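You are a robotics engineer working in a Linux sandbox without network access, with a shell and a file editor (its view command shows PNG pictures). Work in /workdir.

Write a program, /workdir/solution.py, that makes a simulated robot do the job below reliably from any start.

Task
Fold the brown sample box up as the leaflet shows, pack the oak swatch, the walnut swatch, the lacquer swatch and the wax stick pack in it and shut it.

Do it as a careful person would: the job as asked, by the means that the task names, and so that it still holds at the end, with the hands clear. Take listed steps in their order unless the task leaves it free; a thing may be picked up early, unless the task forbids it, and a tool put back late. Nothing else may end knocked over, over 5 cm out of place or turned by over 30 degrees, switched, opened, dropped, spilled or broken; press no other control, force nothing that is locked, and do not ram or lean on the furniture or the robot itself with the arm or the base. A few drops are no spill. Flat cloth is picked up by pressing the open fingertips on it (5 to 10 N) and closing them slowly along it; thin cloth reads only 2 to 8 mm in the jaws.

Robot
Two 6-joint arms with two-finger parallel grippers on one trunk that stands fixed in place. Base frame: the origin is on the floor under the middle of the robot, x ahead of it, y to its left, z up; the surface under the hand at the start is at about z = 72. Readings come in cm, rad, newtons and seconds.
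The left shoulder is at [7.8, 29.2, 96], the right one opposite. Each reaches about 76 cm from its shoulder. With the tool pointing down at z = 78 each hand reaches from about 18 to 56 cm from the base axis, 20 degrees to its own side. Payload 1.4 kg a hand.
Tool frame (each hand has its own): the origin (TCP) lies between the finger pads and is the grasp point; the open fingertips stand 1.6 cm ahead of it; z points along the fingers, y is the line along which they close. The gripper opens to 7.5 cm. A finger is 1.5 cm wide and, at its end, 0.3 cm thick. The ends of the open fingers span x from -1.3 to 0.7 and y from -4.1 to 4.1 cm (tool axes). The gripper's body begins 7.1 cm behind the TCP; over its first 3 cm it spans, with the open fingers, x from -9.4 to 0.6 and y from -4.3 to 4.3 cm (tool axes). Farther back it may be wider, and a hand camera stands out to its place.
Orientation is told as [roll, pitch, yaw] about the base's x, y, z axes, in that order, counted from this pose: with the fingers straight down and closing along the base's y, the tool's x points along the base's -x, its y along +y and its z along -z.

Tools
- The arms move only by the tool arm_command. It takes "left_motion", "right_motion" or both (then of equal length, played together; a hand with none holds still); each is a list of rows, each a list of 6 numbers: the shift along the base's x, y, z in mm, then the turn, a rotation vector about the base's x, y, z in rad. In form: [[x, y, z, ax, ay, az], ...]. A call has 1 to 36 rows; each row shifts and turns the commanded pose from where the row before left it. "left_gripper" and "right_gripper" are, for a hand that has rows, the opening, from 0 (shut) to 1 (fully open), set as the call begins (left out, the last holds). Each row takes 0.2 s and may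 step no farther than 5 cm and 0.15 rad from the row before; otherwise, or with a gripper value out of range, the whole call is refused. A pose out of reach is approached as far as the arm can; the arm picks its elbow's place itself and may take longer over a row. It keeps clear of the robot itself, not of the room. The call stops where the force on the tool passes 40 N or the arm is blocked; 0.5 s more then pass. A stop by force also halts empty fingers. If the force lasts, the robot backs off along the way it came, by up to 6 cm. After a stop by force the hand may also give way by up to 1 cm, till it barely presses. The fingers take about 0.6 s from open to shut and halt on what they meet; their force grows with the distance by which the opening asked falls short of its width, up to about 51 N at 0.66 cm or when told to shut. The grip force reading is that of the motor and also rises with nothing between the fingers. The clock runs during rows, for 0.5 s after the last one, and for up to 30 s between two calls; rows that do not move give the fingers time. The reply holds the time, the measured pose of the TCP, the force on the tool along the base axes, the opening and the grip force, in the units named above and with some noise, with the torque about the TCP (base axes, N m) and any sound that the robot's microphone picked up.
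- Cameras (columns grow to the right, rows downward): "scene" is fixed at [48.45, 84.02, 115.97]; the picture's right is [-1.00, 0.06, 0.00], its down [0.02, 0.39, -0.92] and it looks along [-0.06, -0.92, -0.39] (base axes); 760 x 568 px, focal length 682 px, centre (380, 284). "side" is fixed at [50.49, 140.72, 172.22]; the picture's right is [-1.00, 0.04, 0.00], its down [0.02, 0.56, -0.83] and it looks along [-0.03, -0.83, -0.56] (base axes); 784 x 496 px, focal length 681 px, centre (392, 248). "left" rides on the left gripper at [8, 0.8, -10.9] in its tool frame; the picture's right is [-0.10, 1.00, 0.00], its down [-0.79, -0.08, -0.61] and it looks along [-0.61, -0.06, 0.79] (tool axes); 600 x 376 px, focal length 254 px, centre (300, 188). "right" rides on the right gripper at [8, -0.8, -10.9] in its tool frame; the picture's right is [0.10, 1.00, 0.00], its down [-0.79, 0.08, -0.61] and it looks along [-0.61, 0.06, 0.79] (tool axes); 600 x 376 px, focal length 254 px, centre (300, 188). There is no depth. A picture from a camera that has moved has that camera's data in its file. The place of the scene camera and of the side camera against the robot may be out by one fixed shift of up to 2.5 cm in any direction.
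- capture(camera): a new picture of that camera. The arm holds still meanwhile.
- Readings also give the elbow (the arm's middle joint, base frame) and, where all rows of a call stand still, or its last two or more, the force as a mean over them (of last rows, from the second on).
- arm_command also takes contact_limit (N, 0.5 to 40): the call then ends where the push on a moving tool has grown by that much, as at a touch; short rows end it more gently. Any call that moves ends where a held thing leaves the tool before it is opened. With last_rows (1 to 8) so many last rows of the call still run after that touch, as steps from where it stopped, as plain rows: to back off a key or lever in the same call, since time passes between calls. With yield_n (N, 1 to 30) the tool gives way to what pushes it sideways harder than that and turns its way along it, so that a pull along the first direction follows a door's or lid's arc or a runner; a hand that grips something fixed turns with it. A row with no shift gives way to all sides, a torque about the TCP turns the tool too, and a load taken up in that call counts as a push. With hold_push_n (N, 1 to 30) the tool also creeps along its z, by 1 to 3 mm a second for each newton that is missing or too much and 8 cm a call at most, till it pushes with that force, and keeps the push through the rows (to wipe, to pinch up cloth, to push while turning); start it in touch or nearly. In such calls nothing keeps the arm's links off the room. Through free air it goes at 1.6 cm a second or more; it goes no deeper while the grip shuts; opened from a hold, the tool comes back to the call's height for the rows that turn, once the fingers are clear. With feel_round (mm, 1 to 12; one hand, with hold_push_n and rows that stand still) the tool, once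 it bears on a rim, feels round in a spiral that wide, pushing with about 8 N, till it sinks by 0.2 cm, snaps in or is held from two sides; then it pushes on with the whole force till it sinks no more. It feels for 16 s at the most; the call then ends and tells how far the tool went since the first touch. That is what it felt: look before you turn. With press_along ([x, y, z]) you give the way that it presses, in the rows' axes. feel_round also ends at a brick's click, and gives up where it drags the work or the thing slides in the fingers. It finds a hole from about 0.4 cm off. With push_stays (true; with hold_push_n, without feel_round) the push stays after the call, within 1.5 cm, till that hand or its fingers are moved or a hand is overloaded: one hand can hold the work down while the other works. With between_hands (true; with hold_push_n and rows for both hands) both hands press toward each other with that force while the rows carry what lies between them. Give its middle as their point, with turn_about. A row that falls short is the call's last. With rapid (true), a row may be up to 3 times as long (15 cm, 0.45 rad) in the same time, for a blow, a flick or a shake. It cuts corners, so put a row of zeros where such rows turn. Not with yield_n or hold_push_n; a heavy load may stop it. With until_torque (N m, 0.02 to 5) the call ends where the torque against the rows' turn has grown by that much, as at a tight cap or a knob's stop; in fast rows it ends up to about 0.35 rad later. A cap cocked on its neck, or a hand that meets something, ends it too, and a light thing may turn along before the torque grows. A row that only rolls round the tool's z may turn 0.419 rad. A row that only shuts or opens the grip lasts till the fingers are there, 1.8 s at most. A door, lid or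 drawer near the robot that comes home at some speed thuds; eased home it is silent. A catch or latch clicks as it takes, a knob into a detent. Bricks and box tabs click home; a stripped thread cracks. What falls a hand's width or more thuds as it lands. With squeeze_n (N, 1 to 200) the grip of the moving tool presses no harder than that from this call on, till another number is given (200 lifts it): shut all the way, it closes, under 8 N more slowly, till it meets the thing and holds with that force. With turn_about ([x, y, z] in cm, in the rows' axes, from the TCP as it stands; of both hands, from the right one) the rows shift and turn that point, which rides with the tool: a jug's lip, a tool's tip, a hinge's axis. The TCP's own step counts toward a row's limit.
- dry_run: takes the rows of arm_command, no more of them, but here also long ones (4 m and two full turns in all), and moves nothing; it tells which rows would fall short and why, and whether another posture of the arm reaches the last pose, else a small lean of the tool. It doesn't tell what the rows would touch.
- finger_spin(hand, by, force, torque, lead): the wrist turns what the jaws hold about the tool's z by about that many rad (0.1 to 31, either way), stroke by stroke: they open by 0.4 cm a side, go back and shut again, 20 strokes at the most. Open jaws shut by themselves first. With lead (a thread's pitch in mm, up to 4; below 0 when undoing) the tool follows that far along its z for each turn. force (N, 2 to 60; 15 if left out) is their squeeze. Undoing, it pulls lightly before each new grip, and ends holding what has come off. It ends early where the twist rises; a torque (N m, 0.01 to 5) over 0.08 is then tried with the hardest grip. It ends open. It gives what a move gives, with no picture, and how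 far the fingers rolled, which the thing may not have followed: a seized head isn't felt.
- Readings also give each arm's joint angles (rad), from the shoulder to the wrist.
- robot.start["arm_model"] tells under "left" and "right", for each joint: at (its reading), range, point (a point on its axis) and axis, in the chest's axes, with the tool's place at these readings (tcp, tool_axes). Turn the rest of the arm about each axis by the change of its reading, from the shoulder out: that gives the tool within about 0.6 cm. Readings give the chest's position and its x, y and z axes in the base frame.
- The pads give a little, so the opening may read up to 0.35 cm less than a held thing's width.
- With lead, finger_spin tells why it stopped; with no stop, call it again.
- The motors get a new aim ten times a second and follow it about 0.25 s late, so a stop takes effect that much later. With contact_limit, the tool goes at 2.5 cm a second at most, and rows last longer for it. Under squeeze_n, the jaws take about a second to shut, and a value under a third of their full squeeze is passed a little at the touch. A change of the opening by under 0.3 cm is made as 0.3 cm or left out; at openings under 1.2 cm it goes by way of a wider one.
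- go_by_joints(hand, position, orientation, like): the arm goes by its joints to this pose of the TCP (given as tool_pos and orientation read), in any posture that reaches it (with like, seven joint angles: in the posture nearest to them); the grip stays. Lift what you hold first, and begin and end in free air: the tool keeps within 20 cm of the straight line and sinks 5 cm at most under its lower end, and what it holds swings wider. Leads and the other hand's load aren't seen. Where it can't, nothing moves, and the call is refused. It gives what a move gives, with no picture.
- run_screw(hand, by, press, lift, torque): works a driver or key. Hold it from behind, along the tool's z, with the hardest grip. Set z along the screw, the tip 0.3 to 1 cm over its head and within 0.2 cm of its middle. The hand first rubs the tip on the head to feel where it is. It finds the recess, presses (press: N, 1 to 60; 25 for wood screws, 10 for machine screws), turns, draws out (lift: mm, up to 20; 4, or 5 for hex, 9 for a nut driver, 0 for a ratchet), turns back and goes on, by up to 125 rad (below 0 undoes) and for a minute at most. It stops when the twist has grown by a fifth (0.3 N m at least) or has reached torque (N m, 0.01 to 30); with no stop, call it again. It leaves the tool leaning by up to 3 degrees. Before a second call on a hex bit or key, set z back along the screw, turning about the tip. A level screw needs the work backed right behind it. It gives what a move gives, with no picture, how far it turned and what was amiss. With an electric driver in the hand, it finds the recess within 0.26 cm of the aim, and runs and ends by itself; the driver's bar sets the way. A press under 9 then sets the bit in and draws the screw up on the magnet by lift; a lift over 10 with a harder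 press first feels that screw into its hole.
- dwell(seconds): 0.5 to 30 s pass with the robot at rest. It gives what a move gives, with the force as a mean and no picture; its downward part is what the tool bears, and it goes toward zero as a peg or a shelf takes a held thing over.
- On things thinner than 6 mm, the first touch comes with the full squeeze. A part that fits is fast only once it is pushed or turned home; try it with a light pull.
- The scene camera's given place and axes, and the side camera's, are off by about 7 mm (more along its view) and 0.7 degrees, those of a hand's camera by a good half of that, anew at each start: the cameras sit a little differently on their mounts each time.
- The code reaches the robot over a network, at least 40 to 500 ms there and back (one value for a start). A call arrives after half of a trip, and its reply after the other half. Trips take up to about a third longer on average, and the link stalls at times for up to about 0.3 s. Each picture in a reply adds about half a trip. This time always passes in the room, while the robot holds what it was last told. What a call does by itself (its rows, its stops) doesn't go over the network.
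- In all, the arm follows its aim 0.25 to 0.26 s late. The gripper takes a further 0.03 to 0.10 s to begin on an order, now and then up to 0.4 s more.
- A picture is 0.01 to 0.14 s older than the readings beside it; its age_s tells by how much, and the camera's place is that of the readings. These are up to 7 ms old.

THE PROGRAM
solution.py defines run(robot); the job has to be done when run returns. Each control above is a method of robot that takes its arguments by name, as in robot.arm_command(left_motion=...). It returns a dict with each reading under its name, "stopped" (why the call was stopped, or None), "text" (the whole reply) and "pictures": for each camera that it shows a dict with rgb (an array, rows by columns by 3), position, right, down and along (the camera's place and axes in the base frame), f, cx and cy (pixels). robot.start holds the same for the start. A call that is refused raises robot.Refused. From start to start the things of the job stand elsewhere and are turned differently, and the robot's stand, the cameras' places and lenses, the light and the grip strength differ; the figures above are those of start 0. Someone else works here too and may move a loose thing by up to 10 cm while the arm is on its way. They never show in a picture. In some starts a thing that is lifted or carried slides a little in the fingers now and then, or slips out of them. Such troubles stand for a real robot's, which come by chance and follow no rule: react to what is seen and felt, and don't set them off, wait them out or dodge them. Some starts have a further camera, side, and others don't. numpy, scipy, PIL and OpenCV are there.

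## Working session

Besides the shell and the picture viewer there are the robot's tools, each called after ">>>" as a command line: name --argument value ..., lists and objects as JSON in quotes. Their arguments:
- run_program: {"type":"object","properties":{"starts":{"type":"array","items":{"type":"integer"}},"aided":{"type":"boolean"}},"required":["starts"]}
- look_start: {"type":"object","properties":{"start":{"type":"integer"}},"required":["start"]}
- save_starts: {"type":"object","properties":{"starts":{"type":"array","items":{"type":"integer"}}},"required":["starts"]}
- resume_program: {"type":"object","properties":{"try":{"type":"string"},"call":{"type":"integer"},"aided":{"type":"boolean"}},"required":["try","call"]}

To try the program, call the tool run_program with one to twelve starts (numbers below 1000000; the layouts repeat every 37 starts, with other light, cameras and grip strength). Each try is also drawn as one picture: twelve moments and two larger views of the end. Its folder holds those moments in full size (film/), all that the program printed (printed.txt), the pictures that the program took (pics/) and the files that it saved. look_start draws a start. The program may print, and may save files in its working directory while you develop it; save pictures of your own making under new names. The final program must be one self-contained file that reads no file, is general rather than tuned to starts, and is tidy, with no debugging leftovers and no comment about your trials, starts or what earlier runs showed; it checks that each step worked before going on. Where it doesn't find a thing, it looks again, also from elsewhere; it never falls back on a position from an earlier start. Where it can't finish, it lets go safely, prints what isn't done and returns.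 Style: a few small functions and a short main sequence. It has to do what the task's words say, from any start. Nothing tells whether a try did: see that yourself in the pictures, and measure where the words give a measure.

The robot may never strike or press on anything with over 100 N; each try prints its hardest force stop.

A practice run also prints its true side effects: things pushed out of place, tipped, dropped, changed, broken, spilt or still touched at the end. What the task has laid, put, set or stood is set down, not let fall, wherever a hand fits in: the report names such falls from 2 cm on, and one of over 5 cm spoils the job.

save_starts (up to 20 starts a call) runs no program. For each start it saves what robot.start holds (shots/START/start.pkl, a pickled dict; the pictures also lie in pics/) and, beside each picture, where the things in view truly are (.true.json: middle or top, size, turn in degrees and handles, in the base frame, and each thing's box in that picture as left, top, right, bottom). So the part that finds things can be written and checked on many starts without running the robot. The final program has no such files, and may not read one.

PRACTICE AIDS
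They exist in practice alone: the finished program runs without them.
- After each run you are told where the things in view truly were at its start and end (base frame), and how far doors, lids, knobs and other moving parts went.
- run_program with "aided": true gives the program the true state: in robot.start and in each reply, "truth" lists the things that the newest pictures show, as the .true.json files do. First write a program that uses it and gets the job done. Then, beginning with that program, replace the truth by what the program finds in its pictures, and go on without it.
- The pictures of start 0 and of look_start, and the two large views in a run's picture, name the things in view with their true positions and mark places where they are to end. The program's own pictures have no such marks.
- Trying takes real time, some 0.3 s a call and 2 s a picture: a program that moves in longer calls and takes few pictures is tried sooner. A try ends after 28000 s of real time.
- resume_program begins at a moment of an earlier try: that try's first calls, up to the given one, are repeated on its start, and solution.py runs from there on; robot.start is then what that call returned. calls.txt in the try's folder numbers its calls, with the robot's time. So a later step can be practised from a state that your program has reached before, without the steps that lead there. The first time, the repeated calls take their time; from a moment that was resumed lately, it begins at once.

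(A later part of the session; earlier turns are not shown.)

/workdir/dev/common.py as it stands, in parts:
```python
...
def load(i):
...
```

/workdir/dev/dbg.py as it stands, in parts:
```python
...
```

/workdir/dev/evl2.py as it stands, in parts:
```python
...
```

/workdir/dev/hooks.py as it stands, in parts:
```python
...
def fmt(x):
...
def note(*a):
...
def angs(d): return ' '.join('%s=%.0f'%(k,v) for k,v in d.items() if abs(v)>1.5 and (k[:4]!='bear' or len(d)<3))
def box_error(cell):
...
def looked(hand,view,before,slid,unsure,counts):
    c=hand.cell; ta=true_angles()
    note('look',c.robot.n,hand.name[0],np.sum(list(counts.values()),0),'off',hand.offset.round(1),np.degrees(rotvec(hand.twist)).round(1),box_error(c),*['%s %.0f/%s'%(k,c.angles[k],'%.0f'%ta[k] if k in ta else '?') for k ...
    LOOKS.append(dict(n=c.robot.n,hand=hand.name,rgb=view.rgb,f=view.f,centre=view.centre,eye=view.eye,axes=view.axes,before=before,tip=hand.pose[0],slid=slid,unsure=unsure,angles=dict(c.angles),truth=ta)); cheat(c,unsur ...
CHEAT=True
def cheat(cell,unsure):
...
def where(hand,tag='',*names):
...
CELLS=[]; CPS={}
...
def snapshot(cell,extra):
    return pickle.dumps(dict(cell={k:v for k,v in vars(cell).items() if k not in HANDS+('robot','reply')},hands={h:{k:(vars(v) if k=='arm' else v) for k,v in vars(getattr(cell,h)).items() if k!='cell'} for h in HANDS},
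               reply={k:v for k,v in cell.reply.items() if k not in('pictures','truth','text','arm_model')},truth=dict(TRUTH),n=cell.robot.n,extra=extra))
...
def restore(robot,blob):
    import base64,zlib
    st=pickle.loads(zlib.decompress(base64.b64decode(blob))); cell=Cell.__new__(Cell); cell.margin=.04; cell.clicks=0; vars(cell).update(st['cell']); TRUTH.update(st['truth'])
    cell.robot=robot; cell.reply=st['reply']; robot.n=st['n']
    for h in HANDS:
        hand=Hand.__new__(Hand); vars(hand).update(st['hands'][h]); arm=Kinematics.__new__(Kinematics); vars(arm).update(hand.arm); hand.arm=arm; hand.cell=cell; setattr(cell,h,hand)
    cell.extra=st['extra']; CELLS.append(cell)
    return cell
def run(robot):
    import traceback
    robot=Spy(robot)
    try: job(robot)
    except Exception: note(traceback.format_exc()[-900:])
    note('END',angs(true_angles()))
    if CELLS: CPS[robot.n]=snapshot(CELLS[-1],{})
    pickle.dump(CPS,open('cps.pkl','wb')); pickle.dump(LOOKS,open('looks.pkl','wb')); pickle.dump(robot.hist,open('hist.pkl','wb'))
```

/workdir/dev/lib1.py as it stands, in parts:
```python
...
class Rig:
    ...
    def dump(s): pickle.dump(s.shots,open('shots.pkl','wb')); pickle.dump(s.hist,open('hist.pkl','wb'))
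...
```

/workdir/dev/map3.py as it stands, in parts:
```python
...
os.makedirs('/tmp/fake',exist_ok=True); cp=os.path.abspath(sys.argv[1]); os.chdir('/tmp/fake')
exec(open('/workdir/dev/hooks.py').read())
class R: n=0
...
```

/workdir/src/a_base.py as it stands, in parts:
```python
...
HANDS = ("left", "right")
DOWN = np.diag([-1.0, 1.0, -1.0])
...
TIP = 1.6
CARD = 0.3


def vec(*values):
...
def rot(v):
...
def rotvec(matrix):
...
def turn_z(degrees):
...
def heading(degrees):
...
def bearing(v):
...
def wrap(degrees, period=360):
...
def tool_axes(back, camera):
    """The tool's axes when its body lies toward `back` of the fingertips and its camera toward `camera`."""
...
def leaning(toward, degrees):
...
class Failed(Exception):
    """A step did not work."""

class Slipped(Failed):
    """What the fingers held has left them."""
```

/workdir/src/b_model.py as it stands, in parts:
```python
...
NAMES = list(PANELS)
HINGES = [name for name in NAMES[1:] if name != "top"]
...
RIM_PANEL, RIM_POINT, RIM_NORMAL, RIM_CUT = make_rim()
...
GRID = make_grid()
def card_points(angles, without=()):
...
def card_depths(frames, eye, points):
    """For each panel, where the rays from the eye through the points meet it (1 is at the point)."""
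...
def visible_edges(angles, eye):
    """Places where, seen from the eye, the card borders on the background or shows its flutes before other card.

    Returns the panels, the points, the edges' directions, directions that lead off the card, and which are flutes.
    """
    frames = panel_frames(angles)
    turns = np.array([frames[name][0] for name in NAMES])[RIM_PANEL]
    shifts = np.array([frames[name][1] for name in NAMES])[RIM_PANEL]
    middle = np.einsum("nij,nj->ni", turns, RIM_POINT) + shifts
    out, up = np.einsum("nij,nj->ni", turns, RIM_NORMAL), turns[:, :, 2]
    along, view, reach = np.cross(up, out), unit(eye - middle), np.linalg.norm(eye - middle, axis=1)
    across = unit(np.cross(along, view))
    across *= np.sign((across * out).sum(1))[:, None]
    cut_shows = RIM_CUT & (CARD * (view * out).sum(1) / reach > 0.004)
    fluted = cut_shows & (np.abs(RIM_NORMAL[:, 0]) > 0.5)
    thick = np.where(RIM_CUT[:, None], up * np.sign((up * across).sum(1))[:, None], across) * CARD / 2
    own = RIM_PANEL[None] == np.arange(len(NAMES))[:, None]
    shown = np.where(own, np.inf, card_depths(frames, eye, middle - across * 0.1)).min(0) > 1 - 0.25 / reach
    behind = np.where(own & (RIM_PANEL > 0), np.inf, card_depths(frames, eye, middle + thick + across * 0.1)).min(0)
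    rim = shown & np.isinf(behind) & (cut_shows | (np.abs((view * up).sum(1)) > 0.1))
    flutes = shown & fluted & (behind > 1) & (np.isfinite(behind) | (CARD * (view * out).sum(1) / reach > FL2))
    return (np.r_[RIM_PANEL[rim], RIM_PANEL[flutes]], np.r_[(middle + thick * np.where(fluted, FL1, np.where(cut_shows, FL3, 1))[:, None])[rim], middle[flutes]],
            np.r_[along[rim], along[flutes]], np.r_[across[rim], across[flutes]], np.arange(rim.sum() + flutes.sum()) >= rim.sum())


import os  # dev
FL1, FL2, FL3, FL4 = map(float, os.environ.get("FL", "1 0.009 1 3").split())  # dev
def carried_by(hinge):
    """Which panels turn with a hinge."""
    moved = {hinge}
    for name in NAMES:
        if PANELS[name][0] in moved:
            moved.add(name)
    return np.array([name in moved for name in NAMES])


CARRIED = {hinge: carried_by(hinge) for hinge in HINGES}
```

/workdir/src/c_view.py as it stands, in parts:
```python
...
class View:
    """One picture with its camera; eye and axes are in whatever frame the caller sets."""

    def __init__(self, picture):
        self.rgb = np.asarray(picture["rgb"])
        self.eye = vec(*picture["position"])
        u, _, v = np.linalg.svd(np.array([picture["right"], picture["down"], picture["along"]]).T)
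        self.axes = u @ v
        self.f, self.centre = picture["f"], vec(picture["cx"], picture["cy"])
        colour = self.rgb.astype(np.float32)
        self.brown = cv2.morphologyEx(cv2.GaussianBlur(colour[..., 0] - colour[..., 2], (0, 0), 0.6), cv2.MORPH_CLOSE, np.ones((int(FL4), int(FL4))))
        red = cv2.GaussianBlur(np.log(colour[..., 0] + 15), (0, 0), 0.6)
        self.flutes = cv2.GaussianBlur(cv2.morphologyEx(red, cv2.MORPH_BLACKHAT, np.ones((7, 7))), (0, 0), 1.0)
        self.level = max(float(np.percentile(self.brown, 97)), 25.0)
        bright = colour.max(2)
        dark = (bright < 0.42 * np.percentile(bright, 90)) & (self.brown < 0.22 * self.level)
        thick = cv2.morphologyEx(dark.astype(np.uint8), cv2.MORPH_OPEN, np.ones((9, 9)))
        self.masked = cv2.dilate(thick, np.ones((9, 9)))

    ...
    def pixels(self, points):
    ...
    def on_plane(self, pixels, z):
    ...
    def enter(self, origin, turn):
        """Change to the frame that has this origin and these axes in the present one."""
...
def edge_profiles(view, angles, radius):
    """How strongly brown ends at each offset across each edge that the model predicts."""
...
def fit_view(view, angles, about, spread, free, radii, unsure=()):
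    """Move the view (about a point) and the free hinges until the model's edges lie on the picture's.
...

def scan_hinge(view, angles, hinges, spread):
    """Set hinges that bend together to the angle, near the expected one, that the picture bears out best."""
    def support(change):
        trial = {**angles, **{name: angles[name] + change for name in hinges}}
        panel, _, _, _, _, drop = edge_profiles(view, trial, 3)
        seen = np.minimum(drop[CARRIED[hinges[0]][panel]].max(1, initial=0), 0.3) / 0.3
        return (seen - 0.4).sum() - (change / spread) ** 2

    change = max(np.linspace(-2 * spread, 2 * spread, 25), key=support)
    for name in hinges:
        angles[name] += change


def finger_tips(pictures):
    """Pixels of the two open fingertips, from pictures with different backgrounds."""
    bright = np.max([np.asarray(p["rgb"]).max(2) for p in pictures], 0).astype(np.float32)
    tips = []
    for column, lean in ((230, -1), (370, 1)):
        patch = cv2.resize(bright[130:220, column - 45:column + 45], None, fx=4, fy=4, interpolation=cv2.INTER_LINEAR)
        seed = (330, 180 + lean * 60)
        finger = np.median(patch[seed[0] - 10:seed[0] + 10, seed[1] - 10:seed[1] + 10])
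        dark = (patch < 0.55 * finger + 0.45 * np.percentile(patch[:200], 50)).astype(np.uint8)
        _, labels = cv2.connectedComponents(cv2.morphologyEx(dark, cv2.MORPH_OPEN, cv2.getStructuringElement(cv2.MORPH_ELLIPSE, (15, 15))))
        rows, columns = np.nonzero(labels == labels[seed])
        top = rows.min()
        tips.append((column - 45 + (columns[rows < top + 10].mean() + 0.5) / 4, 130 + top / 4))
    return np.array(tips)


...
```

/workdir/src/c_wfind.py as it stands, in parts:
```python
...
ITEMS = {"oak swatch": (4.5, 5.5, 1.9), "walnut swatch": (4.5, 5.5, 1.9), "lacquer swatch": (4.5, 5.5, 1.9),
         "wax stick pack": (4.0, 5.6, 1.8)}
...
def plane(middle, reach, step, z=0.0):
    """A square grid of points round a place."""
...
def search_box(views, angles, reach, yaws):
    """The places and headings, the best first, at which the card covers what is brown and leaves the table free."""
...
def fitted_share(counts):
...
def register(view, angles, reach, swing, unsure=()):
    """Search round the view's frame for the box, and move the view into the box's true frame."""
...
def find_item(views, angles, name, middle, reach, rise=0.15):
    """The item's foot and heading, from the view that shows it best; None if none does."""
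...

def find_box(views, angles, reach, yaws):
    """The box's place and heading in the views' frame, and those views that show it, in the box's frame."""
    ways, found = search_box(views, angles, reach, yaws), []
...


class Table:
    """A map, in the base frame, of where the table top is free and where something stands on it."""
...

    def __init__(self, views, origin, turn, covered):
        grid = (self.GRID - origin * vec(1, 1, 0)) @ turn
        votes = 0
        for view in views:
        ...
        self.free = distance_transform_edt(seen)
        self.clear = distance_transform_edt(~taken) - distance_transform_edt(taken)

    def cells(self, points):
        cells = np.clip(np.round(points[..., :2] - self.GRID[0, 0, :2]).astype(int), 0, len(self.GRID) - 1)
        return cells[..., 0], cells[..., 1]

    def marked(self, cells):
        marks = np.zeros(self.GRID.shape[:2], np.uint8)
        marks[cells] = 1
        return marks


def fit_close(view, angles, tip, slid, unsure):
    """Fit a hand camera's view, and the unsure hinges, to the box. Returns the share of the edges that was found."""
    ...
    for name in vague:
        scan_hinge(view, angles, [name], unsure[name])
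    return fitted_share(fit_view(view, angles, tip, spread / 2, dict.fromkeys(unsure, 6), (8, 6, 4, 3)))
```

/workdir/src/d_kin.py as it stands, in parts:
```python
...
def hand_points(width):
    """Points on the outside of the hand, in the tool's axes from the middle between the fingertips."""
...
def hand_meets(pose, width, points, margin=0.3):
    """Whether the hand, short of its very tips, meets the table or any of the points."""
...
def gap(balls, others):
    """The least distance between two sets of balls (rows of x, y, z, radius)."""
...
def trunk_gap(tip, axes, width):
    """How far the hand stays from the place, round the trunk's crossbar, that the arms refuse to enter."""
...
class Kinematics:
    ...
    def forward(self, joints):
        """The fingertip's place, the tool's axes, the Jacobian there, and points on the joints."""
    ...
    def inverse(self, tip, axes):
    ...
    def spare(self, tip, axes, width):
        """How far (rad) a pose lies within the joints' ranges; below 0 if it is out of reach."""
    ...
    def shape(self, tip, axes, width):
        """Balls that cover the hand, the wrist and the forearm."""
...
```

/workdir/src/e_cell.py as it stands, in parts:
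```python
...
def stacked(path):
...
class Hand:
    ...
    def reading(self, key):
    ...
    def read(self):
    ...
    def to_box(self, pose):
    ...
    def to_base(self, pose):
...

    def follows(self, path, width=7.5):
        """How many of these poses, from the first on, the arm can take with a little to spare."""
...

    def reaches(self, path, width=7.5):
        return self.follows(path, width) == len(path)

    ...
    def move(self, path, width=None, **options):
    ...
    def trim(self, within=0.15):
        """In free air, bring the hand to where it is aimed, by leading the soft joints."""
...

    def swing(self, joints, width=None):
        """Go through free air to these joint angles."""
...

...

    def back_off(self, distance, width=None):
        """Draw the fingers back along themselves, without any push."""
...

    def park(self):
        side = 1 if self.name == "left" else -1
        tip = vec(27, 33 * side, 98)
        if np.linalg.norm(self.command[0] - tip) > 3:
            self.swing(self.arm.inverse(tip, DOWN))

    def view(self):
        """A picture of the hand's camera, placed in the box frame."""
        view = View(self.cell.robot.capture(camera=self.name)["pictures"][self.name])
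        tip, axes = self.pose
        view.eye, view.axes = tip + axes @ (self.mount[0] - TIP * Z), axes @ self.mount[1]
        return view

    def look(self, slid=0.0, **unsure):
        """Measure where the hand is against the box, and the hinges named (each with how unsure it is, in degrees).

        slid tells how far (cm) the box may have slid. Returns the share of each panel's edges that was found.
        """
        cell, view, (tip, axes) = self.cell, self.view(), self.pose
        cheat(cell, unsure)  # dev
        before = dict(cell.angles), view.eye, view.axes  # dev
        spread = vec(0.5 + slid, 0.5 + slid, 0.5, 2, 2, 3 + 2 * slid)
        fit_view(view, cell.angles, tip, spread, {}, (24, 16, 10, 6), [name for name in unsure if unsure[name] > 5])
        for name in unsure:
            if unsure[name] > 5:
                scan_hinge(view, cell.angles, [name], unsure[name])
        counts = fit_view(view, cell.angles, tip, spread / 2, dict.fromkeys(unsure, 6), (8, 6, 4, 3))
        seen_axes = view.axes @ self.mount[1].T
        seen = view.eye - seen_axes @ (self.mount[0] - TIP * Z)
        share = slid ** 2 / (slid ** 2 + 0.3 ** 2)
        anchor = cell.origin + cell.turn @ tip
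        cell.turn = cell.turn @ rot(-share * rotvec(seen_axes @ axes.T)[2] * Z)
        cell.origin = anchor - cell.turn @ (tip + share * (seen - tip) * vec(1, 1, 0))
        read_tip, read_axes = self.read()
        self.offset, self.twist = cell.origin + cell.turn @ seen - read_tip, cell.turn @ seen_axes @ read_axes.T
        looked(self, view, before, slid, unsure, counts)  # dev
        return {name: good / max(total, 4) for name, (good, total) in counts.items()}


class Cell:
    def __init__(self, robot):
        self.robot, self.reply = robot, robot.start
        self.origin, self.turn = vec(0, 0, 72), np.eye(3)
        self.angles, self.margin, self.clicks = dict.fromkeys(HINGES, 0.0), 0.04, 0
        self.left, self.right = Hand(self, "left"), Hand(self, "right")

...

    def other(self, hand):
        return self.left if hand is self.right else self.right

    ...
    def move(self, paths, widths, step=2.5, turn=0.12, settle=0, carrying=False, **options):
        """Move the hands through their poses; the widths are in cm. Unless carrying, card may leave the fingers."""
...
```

View /tmp/m.png

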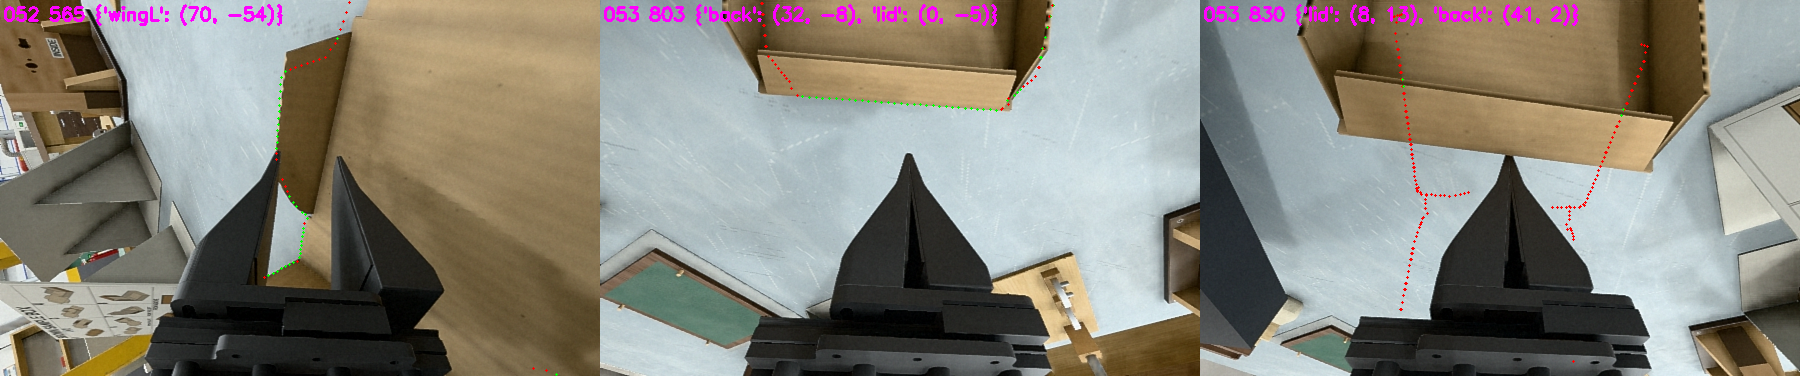

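```bash
cd /workdir
python3 - <<'E'
s=open('src/b_model.py').read()
s=s.replace('''import os  # dev
FL1, FL2, FL3, FL4 = map(float, os.environ.get("FL", "1 0.009 1 3").split())  # dev
''','')
old=s[s.index('    cut_shows = RIM_CUT &'):s.index('def carried_by')]
new='''    cut = RIM_CUT * CARD * (view * out).sum(1) / reach
    outer = middle + CARD / 2 * np.where(RIM_CUT[:, None], up * (np.sign((up * across).sum(1)) * np.where(cut > 0.004, 0.4, 1))[:, None], across)
    own = RIM_PANEL[None] == np.arange(len(NAMES))[:, None]
    shown = np.where(own, np.inf, card_depths(frames, eye, middle - across * 0.1)).min(0) > 1 - 0.25 / reach
    behind = np.where(own & (RIM_PANEL > 0), np.inf, card_depths(frames, eye, outer + across * 0.2)).min(0)
    rim = shown & np.isinf(behind) & ((cut > 0.004) | (np.abs((view * up).sum(1)) > 0.1))
    flutes = shown & (np.abs(RIM_NORMAL[:, 0]) > 0.5) & (behind > 1) & (cut > np.where(np.isinf(behind), 0.009, 0.004))
    both = np.r_[np.flatnonzero(rim), np.flatnonzero(flutes)]
    return RIM_PANEL[both], np.r_[outer[rim], middle[flutes]], along[both], across[both], np.arange(len(both)) >= rim.sum()


'''
s=s.replace(old,new); open('src/b_model.py','w').write(s)
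s=open('src/c_view.py').read()
s=s.replace('cv2.morphologyEx(cv2.GaussianBlur(colour[..., 0] - colour[..., 2], (0, 0), 0.6), cv2.MORPH_CLOSE, np.ones((int(FL4), int(FL4))))','cv2.GaussianBlur(colour[..., 0] - colour[..., 2], (0, 0), 0.6)')
old=s[s.index('def scan_hinge'):s.index('def finger_tips')]
new='''def scan_hinge(views, angles, name, spread):
    """Set a hinge to the angle, near the expected one, that the pictures bear out best."""
    def support(angle):
        total = -((angle - angles[name]) / spread) ** 2
        for view in views:
            panel, _, _, _, _, drop = edge_profiles(view, {**angles, name: angle}, 3 if len(views) == 1 else 1.5)
            total += (np.minimum(drop[CARRIED[name][panel]].max(1, initial=0), 0.3) / 0.3 - 0.4).sum()
        return total

    angles[name] = max(np.linspace(max(angles[name] - 2 * spread, -5), angles[name] + 2 * spread, 25 + int(spread / 2)), key=support)


'''
s=s.replace(old,new); open('src/c_view.py','w').write(s)
s=open('src/c_wfind.py').read()
s=s.replace("scan_hinge(view, angles, [name], unsure[name])","scan_hinge([view], angles, name, unsure[name])")
old=s[s.index('def find_box'):s.index('class Table')]
new='''def find_box(views, angles, reach, yaws, unsure=()):
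    """The box's place and heading in the views' frame, and those views that show it, moved into the box's frame."""
    ways, found = search_box(views, angles, reach, yaws), []
    for spot, yaw in [ways[0]] + [way for way in ways if abs(wrap(way[1] - ways[0][1])) > 90][:1]:
        moved = [copy(view).enter(spot, turn_z(yaw)) for view in views]
        shares = np.array([fitted_share(register(view, angles, 5, 8, unsure)) for view in moved])
        found.append((shares.sum(), [(old, new) for old, new, share in zip(views, moved, shares) if share > max(0.4, shares.max() - 0.35)], yaw))
    _, pairs, yaw = max(found, key=lambda way: way[0])
    if not pairs:
        raise Failed("the box was not found")
    yaw += np.median([wrap(bearing(old.axes @ new.axes[0]) - yaw) for old, new in pairs])
    return np.median([old.on_plane(new.pixels(np.zeros(3)), 0) for old, new in pairs], 0), yaw, [new for _, new in pairs]


'''
s=s.replace(old,new)
s=s.replace('''        self.clear = distance_transform_edt(~taken) - distance_transform_edt(taken)
''','''        self.clear = distance_transform_edt(~taken) - distance_transform_edt(taken)
        self.heights = self.fixed = np.clip(6 * (1.5 - self.clear), 0, 28)

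    def lay_out(self, spots):
        """Enter the items that lie at these spots."""
        self.heights = np.max([self.fixed] + [2.8 * (np.linalg.norm((self.GRID - spot)[..., :2], axis=2) < 4.2) for spot in spots], 0)

    def meets(self, points):
        """Which of these points lie in something that stands on the table."""
        heights = self.heights[self.cells(points)]
        return (heights > 0) & (points[..., 2] < TABLE + heights)
''')
open('src/c_wfind.py','w').write(s)
s=open('src/a_base.py').read()
s=s.replace("CARD = 0.3\n","CARD = 0.3\nTABLE = 72.0\n")
s=s.replace('''class Slipped(Failed):
    """What the fingers held has left them."""
''','''class Slipped(Failed):
    """What the fingers held has left them."""


class Lost(Failed):
    """The box is not seen where it should be."""
''')
open('src/a_base.py','w').write(s)

s=open('src/c_view.py').read()
s=s.replace('''    def __init__(self, picture):
        self.rgb = np.asarray(picture["rgb"])''','''    def __init__(self, picture, hand=None):
        self.rgb, self.hand = np.asarray(picture["rgb"]), hand''')
open('src/c_view.py','w').write(s)

s=open('src/e_cell.py').read()
old=s[s.index('    def follows(self'):s.index('    def reaches(self')]
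new='''    def obstructed(self, tips, axes, width):
        """At which of these poses (base frame) the hand meets something that stands on the table."""
        points = tips[:, None] + hand_points(width) @ axes.transpose(0, 2, 1) + self.offset
        return self.cell.table.meets(points).any(1) & (tips[:, 2] + self.offset[2] > TABLE - 0.5)

    def follows(self, path, width=7.5):
        """How many of these poses, from the first on, the arm can take with a little to spare."""
        tips, axes = self.to_base(stacked(path))
        count = int(np.cumprod(self.arm.spare(tips, axes, width + 0.6) > self.cell.margin).sum())
        return count and int(np.cumprod(~self.obstructed(tips[:count], axes[:count], width)).sum())

'''
s=s.replace(old,new)
old=s[s.index('    def swing(self'):s.index('    def back_off(self')]
new='''    def arc(self, start, goal, rise):
        """Poses (base frame) that lead evenly in the joints from one pose to another, rising on the way."""
        low, high = self.arm.limits.T
        corners = [np.clip(self.arm.inverse(tip + lift * Z, axes), low + 0.06 * (lift > 0), high - 0.06 * (lift > 0))
                   for (tip, axes), lift in ((start, 0), (start, rise), (goal, rise), (goal, 0))]
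        return [self.arm.forward(joints)[:2] for a, b in zip(corners, corners[1:])
                for joints in np.linspace(a, b, int(np.ceil(np.abs(b - a).max() / 0.1 - 0.01)) + 1)[1:]] + [goal]

    def hazards(self, path, width, card, other, load):
        """At how many of these poses (base frame) the arm comes too near to anything."""
        tips, axes = stacked(path)
        count = self.obstructed(tips, axes, width).sum() + (trunk_gap(tips, axes, width) < 0).sum()
        for pose in path:
            tip, own = self.to_box(pose)
            count += hand_meets((tip + own[:, 2], own), width, card, 1.0) or tip[2] < 3
            count += gap(self.arm.shape(*pose, width), other) < 2.5
            count += load and ((np.linalg.norm((card - tip)[:, :2], axis=1) < 4.5) & (card[:, 2] > tip[2] - 1.8)).any()
        return count

    def travel(self, pose, width=None, load=False):
        """Go through free air to a pose."""
        cell, wide = self.cell, round(max(self.width, width or 0), 1)
        if self.arm.spare(*self.to_base(pose), self.width if width is None else width) < -0.02:
            raise Failed(f"the {self.name} hand cannot reach {np.round(pose[0])}")
        other = cell.other(self)
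        card, other = card_points(cell.angles), other.arm.shape(*other.read(), round(other.width, 1))
        path = min((self.arc(self.command, self.to_base(pose), rise) for rise in (0, 4, 9, 15, 22)),
                   key=lambda path: 100 * self.hazards(path, wide, card, other, load) + len(path))
        note("  hazards", self.name, self.hazards(path, wide, card, other, load)) if self.hazards(path, wide, card, other, load) else 0  # dev
        self.lead = np.zeros(3)
        self.move([self.to_box(pose) for pose in path], width, step=2.5 if load else 4.5, turn=0.1 if load else 0.145, carrying=load)
        tip, axes = self.read()
        if np.linalg.norm(tip - self.command[0]) > 2.5 or np.linalg.norm(rotvec(axes @ self.command[1].T)) > 0.12:
            note("resync", self.name, tip - self.command[0])  # dev
            self.command = tip, axes

'''
s=s.replace(old,new)
old=s[s.index('    def park(self'):s.index('class Cell')]
new='''    def park(self):
        tip = vec(27, 33 if self.name == "left" else -33, 98)
        if np.linalg.norm(self.command[0] - tip) > 3:
            self.travel(self.to_box((tip, DOWN)))

    def view(self):
        """A picture of the hand's camera, placed in the box frame."""
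        view = View(self.cell.robot.capture(camera=self.name)["pictures"][self.name], self)
        tip, axes = self.pose
        view.eye, view.axes, view.reading = tip + axes @ (self.mount[0] - TIP * Z), axes @ self.mount[1], self.read()
        return view

    def seen_pose(self, view):
        axes = view.axes @ self.mount[1].T
        return view.eye - axes @ (self.mount[0] - TIP * Z), axes

    def calibrate(self, view):
        """Learn, from a view that was fitted to the box, how far the arm's readings are off."""
        cell, (tip, axes) = self.cell, self.seen_pose(view)
        self.offset, self.twist = cell.origin + cell.turn @ tip - view.reading[0], cell.turn @ axes @ view.reading[1].T

    def look(self, slid=0.0, **unsure):
        """Measure where the hand is against the box, and the hinges named (each with how unsure it is, in degrees).

        slid tells how far (cm) the box may have slid.
        """
        cell, view, (tip, axes), angles = self.cell, self.view(), self.pose, dict(self.cell.angles)
        before = dict(cell.angles), view.eye, view.axes  # dev
        share = fit_close(view, angles, tip, slid, unsure)
        if share < (0.3 if cell.just_surveyed else 0.55):
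            looked(self, view, before, slid, unsure, share)  # dev
            raise Lost("the box is not where it should be")
        cell.angles, cell.just_surveyed = angles, False
        (seen, seen_axes), blame = self.seen_pose(view), slid ** 2 / (slid ** 2 + 0.3 ** 2)
        anchor = cell.origin + cell.turn @ tip
        cell.turn = cell.turn @ rot(-blame * rotvec(seen_axes @ axes.T)[2] * Z)
        cell.origin = anchor - cell.turn @ (tip + blame * (seen - tip) * vec(1, 1, 0))
        self.calibrate(view)
        drift = 0.1 * (cell.left.offset + cell.right.offset) * vec(1, 1, 0)
        cell.origin, cell.left.offset, cell.right.offset = cell.origin - drift, cell.left.offset - drift, cell.right.offset - drift
        looked(self, view, before, slid, unsure, share)  # dev


'''
s=s.replace(old,new)
s=s.replace('''        self.origin, self.turn = vec(0, 0, 72), np.eye(3)
        self.angles, self.margin, self.clicks = dict.fromkeys(HINGES, 0.0), 0.04, 0
''','''        self.origin, self.turn = vec(40, 0, TABLE), np.eye(3)
        self.angles, self.margin, self.clicks = dict.fromkeys(HINGES, 0.0), 0.04, 0
        self.table, self.items, self.packed, self.just_surveyed = Table(), {}, {}, False
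''')
s=s.replace('''    def other(self, hand):''','''    def in_base(self, points):
        return points @ self.turn.T + self.origin

    def item(self, name):
        """Where an item lies on the table, in the box frame."""
        spot, yaw = self.items[name]
        return (spot - self.origin) @ self.turn, yaw - self.yaw

    def note_item(self, name, place):
        """Note where an item lies on the table (box frame), or with None that it does not."""
        self.items.pop(name, None)
        if place:
            self.items[name] = self.in_base(place[0] * vec(1, 1, 0)), place[1] + self.yaw
        self.table.lay_out([spot for spot, _ in self.items.values()])

    def other(self, hand):''')
open('src/e_cell.py','w').write(s)

s=open('src/c_wfind.py').read()
s=s.replace('''    def __init__(self, views, origin, turn, covered):
        grid = (self.GRID - origin * vec(1, 1, 0)) @ turn
''','''    def __init__(self):
        self.free = self.clear = self.heights = self.fixed = np.zeros(self.GRID.shape[:2])

    def measure(self, views, origin, turn, covered):
        """Make the map from views in the box's frame; the table counts as free under the covered points."""
        grid = (self.GRID - origin * vec(1, 1, 0)) @ turn
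''')
s=s.replace("        self.heights = self.fixed = np.clip(6","        self.fixed = np.clip(6")
open('src/c_wfind.py','w').write(s)

s=open('dev/hooks.py').read()
s=s.replace("hand.name[0],np.sum(list(counts.values()),0),'off'","hand.name[0],float(counts),'off'")
s=s.replace("truth=ta)); cheat(c,unsure)","truth=ta))")
s=s.replace("cell.margin=.04; cell.clicks=0;","cell.margin=.04; cell.clicks=0; cell.table,cell.items,cell.packed,cell.just_surveyed=Table(),{},{},False;")
s=s.replace("cell={k:v for k,v in vars(cell).items() if k not in HANDS+('robot','reply')}","cell={k:v for k,v in vars(cell).items() if k not in HANDS+('robot','reply','table')}")
s=s.replace("cell.extra=st['extra']; CELLS.append(cell)","""cell.extra=st['extra']; CELLS.append(cell)
    if 'table' in st: cell.table.free,cell.table.clear=(t.astype(float) for t in st['table']); cell.table.fixed=np.clip(6*(1.5-cell.table.clear),0,28); cell.note_item(None,None)""")
s=s.replace("    if CELLS: CPS[robot.n]=snapshot(CELLS[-1],{})\n    pickle.dump(CPS","    if CELLS: CPS[robot.n]=snapshot(CELLS[-1],{}); CPS['table']=[t.astype('f2') for t in (CELLS[-1].table.free,CELLS[-1].table.clear)]\n    pickle.dump(CPS")
open('dev/hooks.py','w').write(s)
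open('dev/cp','w').write('''#!/usr/bin/env python3
# cp run n -> /workdir/cp.pkl (state after call n of that run)
import sys,glob,pickle
d=sorted(glob.glob('/workdir/runs/'+sys.argv[1]+'*'))[-1]; C=pickle.load(open(d+'/cps.pkl','rb')); st=pickle.loads(C[int(sys.argv[2])])
if 'table' in C: st['table']=C['table']
pickle.dump(st,open('/workdir/cp.pkl','wb')); print(d)
''')
E
cat > src/e_survey.py <<'E'
# ---- Looking over the whole table ----

LOOKOUTS = {"right": ((31, -30, 145), (32, -16, 200)), "left": ((31, 28, 190), (33, 12, 165))}


def overview(cell, rounds):
    """Pictures from high up, with each hand at its lookouts, and of the fixed camera; all in the box frame."""
    views = []
    for k in rounds:
        for hand in (cell.left, cell.right):
            x, y, turn = LOOKOUTS[hand.name][k]
            hand.travel(hand.to_box((vec(x, y, TABLE + 30), tool_axes(leaning(heading(turn), 8), heading(turn)))), 7.5)
        views += [cell.left.view(), cell.right.view()]
    return views + [View(cell.robot.capture(camera="scene")["pictures"]["scene"]).enter(cell.origin, cell.turn)]


def locate_box(cell, views, reach, swing, unsure=()):
    """Find the box within this reach and turn of where it was. Returns the views that show it, fitted to it."""
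    spot, yaw, views = find_box(views, cell.angles, reach, np.arange(-swing, swing, 5), unsure)
    cell.origin, cell.turn, cell.just_surveyed = cell.in_base(spot), cell.turn @ turn_z(yaw), True
    for name in unsure:
        scan_hinge(views, cell.angles, name, 35)
    for view in views:
        fit_view(view, cell.angles, np.zeros(3), vec(1, 1, 1, 1, 1, 1), {}, (4, 3))
        if view.hand:
            view.hand.calibrate(view)
    note("located", cell.robot.n, len(views), cell.origin[:2], cell.yaw, box_error(cell), angs(cell.angles))  # dev
    return views


def locate_items(cell, views):
    for name in ITEMS:
        if name not in cell.packed:
            cell.note_item(name, find_item(views, cell.angles, name, np.zeros(3), 65))
    note("items", *[f"{name[:3]} {fmt(spot[:2].round(1))}" for name, (spot, _) in cell.items.items()])  # dev


def survey(cell):
    """Find the box and the items, and map the table round them."""
    views = locate_box(cell, overview(cell, (0, 1)), 45, 180)
    locate_items(cell, views)
    covered = [card_points(cell.angles)] + [plane(cell.item(name)[0], 3, 0.7).reshape(-1, 3) for name in cell.items]
    cell.table.measure(views, cell.origin, cell.turn, np.concatenate(covered))
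    cell.note_item(None, None)


def let_go_safely(cell):
    """Open both hands and draw them back from whatever they touch."""
    for hand in (cell.left, cell.right):
        if hand.pose[0][2] < 22:
            with suppress(Failed):
                hand.move([hand.pose], min(hand.width + 2.5, 7.5), step=1.5, settle=2, squeeze_n=200)
            hand.back_off(6)


def recover(cell, *unsure):
    """After a mishap: let go, and find the box, these hinges and the items anew."""
    let_go_safely(cell)
    locate_items(cell, locate_box(cell, overview(cell, (0, 1)), 20, 50, unsure))


def persist(cell, step, *args, unsure=(), tries=4):
    """Do a step; after a mishap look anew and do it again."""
    for left in reversed(range(tries)):
        try:
            return step(cell, *args)
        except Failed as reason:
            note("!!! FAILED", cell.robot.n, step.__name__, *map(str, args), str(reason))  # dev
            if not left:
                raise
            recover(cell, *unsure)


E
cat > src/h_items.py <<'E'
# ---- The items; a grip is (quarter turn from the item's x axis toward which the hand leans, lean, camera side) ----

GRIPS = [(turn, lean, side) for lean, side in ((12, 1), (22, 1), (0, 1), (30, 1), (36, 1), (42, 1), (12, -1), (22, -1))
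         for turn in (90, 270, 0, 180)]
PLACES_IN_BOX = [vec(x, y, CARD) for y in (3.7, -2.3) for x in (-3.2, 3.2)]


def gripping(place, grip, lift=0.0):
    """The pose that holds an item which lies at this place, or this far above it."""
    (spot, yaw), (turn, lean, side) = place, grip
    toward = heading(yaw + turn)
    return spot + (0.35 + lean / 120 + lift) * Z - lean / 60 * toward, tool_axes(leaning(toward, lean), side * toward)


def held_width(name, grip):
    return ITEMS[name][grip[0] % 180 == 0]


def item_points(name, place):
    return np.mgrid[-0.5:0.51:0.125, -0.5:0.51:0.125, 0.5:1.1:0.5].reshape(3, -1).T * ITEMS[name] @ turn_z(place[1]).T + place[0]


def can_work_at(hand, place, grip, width, solid):
    path = [gripping(place, grip, lift) for lift in (0, 3, 7)]
    return hand.reaches(path, width) and not any(hand_meets(pose, width, solid, 0.2) for pose in path)


def plan_carry(cell, name, goals):
    """A hand, a grip and one of the goals (lists of places, the best first) that suit both ends of the way."""
    place, table = cell.item(name), cell.table
    solid = np.concatenate([card_points(cell.angles, ["floor"])] + [item_points(other, cell.item(other)) for other in cell.items if other != name]
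                           + [item_points(*packed) for packed in cell.packed.items()])
    solid, heights, table.heights = solid[solid[:, 2] > 0.6], table.heights, table.fixed
    try:
        ways = [(hand, grip) for grip, hand in product(GRIPS, (cell.left, cell.right)) if can_work_at(hand, place, grip, 7.5, solid)]
        for goal, (hand, grip) in product(goals, ways):
            for spot, toward in goal:
                if can_work_at(hand, (spot, toward - grip[0]), grip, min(held_width(name, grip) + 1.1, 7.5), solid):
                    return hand, grip, (spot, toward - grip[0])
    finally:
        table.heights = heights


def sight_item(hand, name, reach):
    """Look for an item near where it was. Returns its place, with the height that the hand's readings give it."""
    cell = hand.cell
    spot, yaw = cell.item(name)
    found = find_item([hand.view()], cell.angles, name, spot, reach, 0.5)
    note("  sight", cell.robot.n, name, found and (found[0] - spot).round(1), found and wrap(found[1] - yaw, 180))  # dev
    if not found:
        raise Lost(f"the {name} is not where it was")
    found = found[0], yaw + wrap(found[1] - yaw, 180)
    cell.note_item(name, found)
    if np.linalg.norm((found[0] - spot)[:2]) > 3.5 or abs(found[1] - yaw) > 15:
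        raise Moved(f"the {name} was moved")
    return found


def pick_up(hand, name, grip):
    cell = hand.cell
    hand.travel(gripping(cell.item(name), grip, 7), 7.5)
    spot, yaw = sight_item(hand, name, 14)
    hand.move([gripping((spot * vec(1, 1, 0.5), yaw), grip, 3.5)])
    hand.trim(0.3)
    spot, yaw = sight_item(hand, name, 6)
    place = spot * vec(1, 1, 0.6), yaw
    hand.move([gripping(place, grip, 2)], step=1)
    hand.trim(0.2)
    hand.move([gripping(place, grip, -0.1)], step=0.5, settle=1)
    hand.move([hand.aim], 0, squeeze_n=11, settle=7)
    where(hand, "picked", "-")  # dev
    if abs(hand.width - held_width(name, grip) + 0.1) > 0.45:
        raise Failed(f"the fingers missed the {name}")
    cell.note_item(name, None)
    hand.move([gripping(place, grip, 4)], step=1, carrying=True)


def set_down(hand, name, grip, place, into_box):
    width = held_width(name, grip)
    hand.travel(gripping(place, grip, 7 if into_box else 4), load=True)
    if into_box:
        with suppress(Lost):
            hand.look(0.3)
        hand.move([gripping(place, grip, 5.5)], carrying=True)
        hand.trim(0.2)
        for shift, lift in ((-0.3, 2.6), (-0.3, 1.2)):
            hand.move([gripping((place[0] + shift * Y, place[1]), grip, lift)], step=0.7, carrying=True)
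            hand.trim(0.2)
    hand.move([gripping(place, grip, 0.8), gripping(place, grip, -0.4)], step=0.4, settle=1, carrying=True)
    where(hand, "set", "-")  # dev
    if hand.width < width - 0.8:
        raise Slipped(f"the {name} left the fingers")
    hand.move([gripping(place, grip, -0.1)], min(width + 1.1, 7.5), settle=2, squeeze_n=200)
    if into_box:
        hand.cell.packed[name] = place
    else:
        hand.cell.note_item(name, place)
    hand.move([gripping(place, grip, 7)], step=1.2)


def carry(cell, name, way, into_box):
    hand, grip, place = way
    note("--- carry", name, hand.name, *grip, *place)  # dev
    cell.other(hand).park()
    pick_up(hand, name, grip)
    set_down(hand, name, grip, place, into_box)


def plan_pack(cell, name):
    free = [spot for spot in PLACES_IN_BOX if all(np.linalg.norm(spot - other) > 3 for other, _ in cell.packed.values())]
    return plan_carry(cell, name, [[(spot + shift, toward) for shift in (0, 0.3 * Y, -0.3 * X * np.sign(spot[0])) for toward in (-90, 90, 0, 180)] for spot in free])


def pack(cell, name):
    if name not in cell.items:
        raise Lost(f"the {name} is not to be seen")
    way = plan_pack(cell, name)
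    if not way:
        raise Failed(f"the {name} cannot be reached")
    carry(cell, name, way, True)


E
python3 - <<'E'
s=open('/workdir/src/a_base.py').read()
s=s.replace('''    """The box is not seen where it should be."""
''','''    """A thing is not seen where it should be."""


class Moved(Failed):
    """An item was found in a new place."""
''')
open('/workdir/src/a_base.py','w').write(s)
E
python3 dev/evl2.py; dev/cp 053 794; cat > /tmp/t.py <<'E'
exec(open('/workdir/dev/dbg.py').read())
st=pickle.load(open('/workdir/cp.pkl','rb')); print(st['cell']['origin'],bearing(st['cell']['turn'][:,0]),st['cell']['angles']); print({k:(v['centre'],v['yaw']) for k,v in st['truth'].items() if k in ITEMS})
E
python3 /tmp/t.py; cat dev/map3.py
```

```text
back 2.0 back! 6.5 bear 1.0 bear! 0.7 fear 1.2 fear! 6.5 fron 3.0 fron! 1.0 inne 1.0 inne! 2.3 lid! 6.6 side 1.7 side! 3.2 tuck 1.1 tuck! 2.2 wing 1.8 wing! 16.2 | all 4.92 share [0.5  0.78 0.89]
5 25.068812131881714
/workdir/runs/053_start17
[ 40.84 -13.04  72.  ] -170.7001135307906 {'front': 89.5, 'top': 79.5, 'inner': 179.0, 'back': 31.9, 'lid': np.float64(-1.8340638593535836), 'tuck': 103.5, 'sideR': 91.3, 'fearR': 89.6, 'bearR': 87.9, 'wingR': 92.7, 'sideL': 88.8, 'fearL': 89.6, 'bearL': 82.5, 'wingL': 93.4}
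{'oak swatch': ([55.4, 20.8, 72.9], 96.0), 'walnut swatch': ([44.4, 15.7, 72.9], 167.0), 'lacquer swatch': ([75.2, 20.5, 72.9], 99.0), 'wax stick pack': ([66.4, 8.3, 72.9], 107.0)}
# map3.py cp.pkl 'expr' ['setup'] : feasibility of a plan over box poses (env XS YS YAWS)
import sys,os,time,base64,zlib
exec(open('/workdir/dev/dbg.py').read())
os.makedirs('/tmp/fake',exist_ok=True); cp=os.path.abspath(sys.argv[1]); os.chdir('/tmp/fake')
exec(open('/workdir/dev/hooks.py').read())
class R: n=0
cell=restore(R(),base64.b64encode(zlib.compress(open(cp,'rb').read())))
for h in (cell.left,cell.right): h.offset,h.twist=np.zeros(3),np.eye(3)
if len(sys.argv)>3: exec(sys.argv[3])
YS=eval(os.environ.get('YS','(-5,-9,-13,-17,-21)')); XS=eval(os.environ.get('XS','(34,37,40,43)'))
print('x=%s y=%s'%(XS,YS),sys.argv[2][:70])
def show(f):
    if not f: return '.'
    if isinstance(f,str): return f
    return ''.join(v.name[0] if isinstance(v,Hand) else '%.0f'%v if i==0 and isinstance(v,float) else '' for i,v in enumerate(f))
for yaw in eval(os.environ.get('YAWS','(-140,-155,-170,-185,-200)')):
    out=[]
    for x in XS:
        s=''
        for y in YS:
            cell.origin,cell.turn=vec(x,y,72),turn_z(yaw)
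            s+='%5s'%show(eval(sys.argv[2]))
        out.append(s)
    print(yaw,' |'.join(out),flush=True)
```

```bash
cd /workdir; cat > /tmp/su.py <<'E'
solid=card_points(cell.angles,['floor']); solid=solid[solid[:,2]>.6]
def f(hand):
    return ''.join(str(sum(any(can_work_at(hand,(spot+sh,t-90),(90,lean,1),5.6,solid) for t in (-90,90,0,180) for sh in (0,.3*Y,-.3*X*np.sign(spot[0]))) for spot in PLACES_IN_BOX)) for lean in (22,30,36,42))
E
XS="(33,36,39)" YS="(-5,-9,-13)" YAWS="(-150,-165,-180,-195)" python3 dev/map3.py cp.pkl 'f(cell.left)' "exec(open('/tmp/su.py').read())"; XS="(33,36,39)" YS="(-5,-9,-13)" YAWS="(-150,-165,-180,-195)" python3 dev/map3.py cp.pkl 'f(cell.right)' "exec(open('/tmp/su.py').read())";  XS="(33,36,39)" YS="(-5,-9,-13)" YAWS="(-150,-165,-180,-195)" python3 dev/map3.py cp.pkl 'plan_shut(cell)'
```

```text
x=(33, 36, 39) y=(-5, -9, -13) f(cell.left)
-150  4444 4444 4444 | 4444 4444 4444 | 4444 4444 2444
-165  4444 4444 4444 | 4444 4444 3444 | 4444 4444 2444
-180  4444 4444 4444 | 4444 4444 3444 | 4444 3444 3344
-195  4444 4444 3444 | 4444 4444 3444 | 4444 3444 3344
x=(33, 36, 39) y=(-5, -9, -13) f(cell.right)
-150  4441 4442 4443 | 4442 4443 4444 | 4443 4444 4444
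-165  4331 4331 4431 | 4331 4331 4441 | 4331 4431 4441
-180  4331 4331 4331 | 4331 4331 4331 | 4331 4331 4331
-195  4331 4331 4331 | 4331 4331 4331 | 4331 4331 4331
x=(33, 36, 39) y=(-5, -9, -13) plan_shut(cell)
-150     r    r    r |    r    r    r |    r    r    r
-165     r    r    r |    r    r    r |    r    r    r
-180     r    r    r |    r    r    r |    r    r    r
-195     r    r    r |    r    r    r |    r    r    r
```

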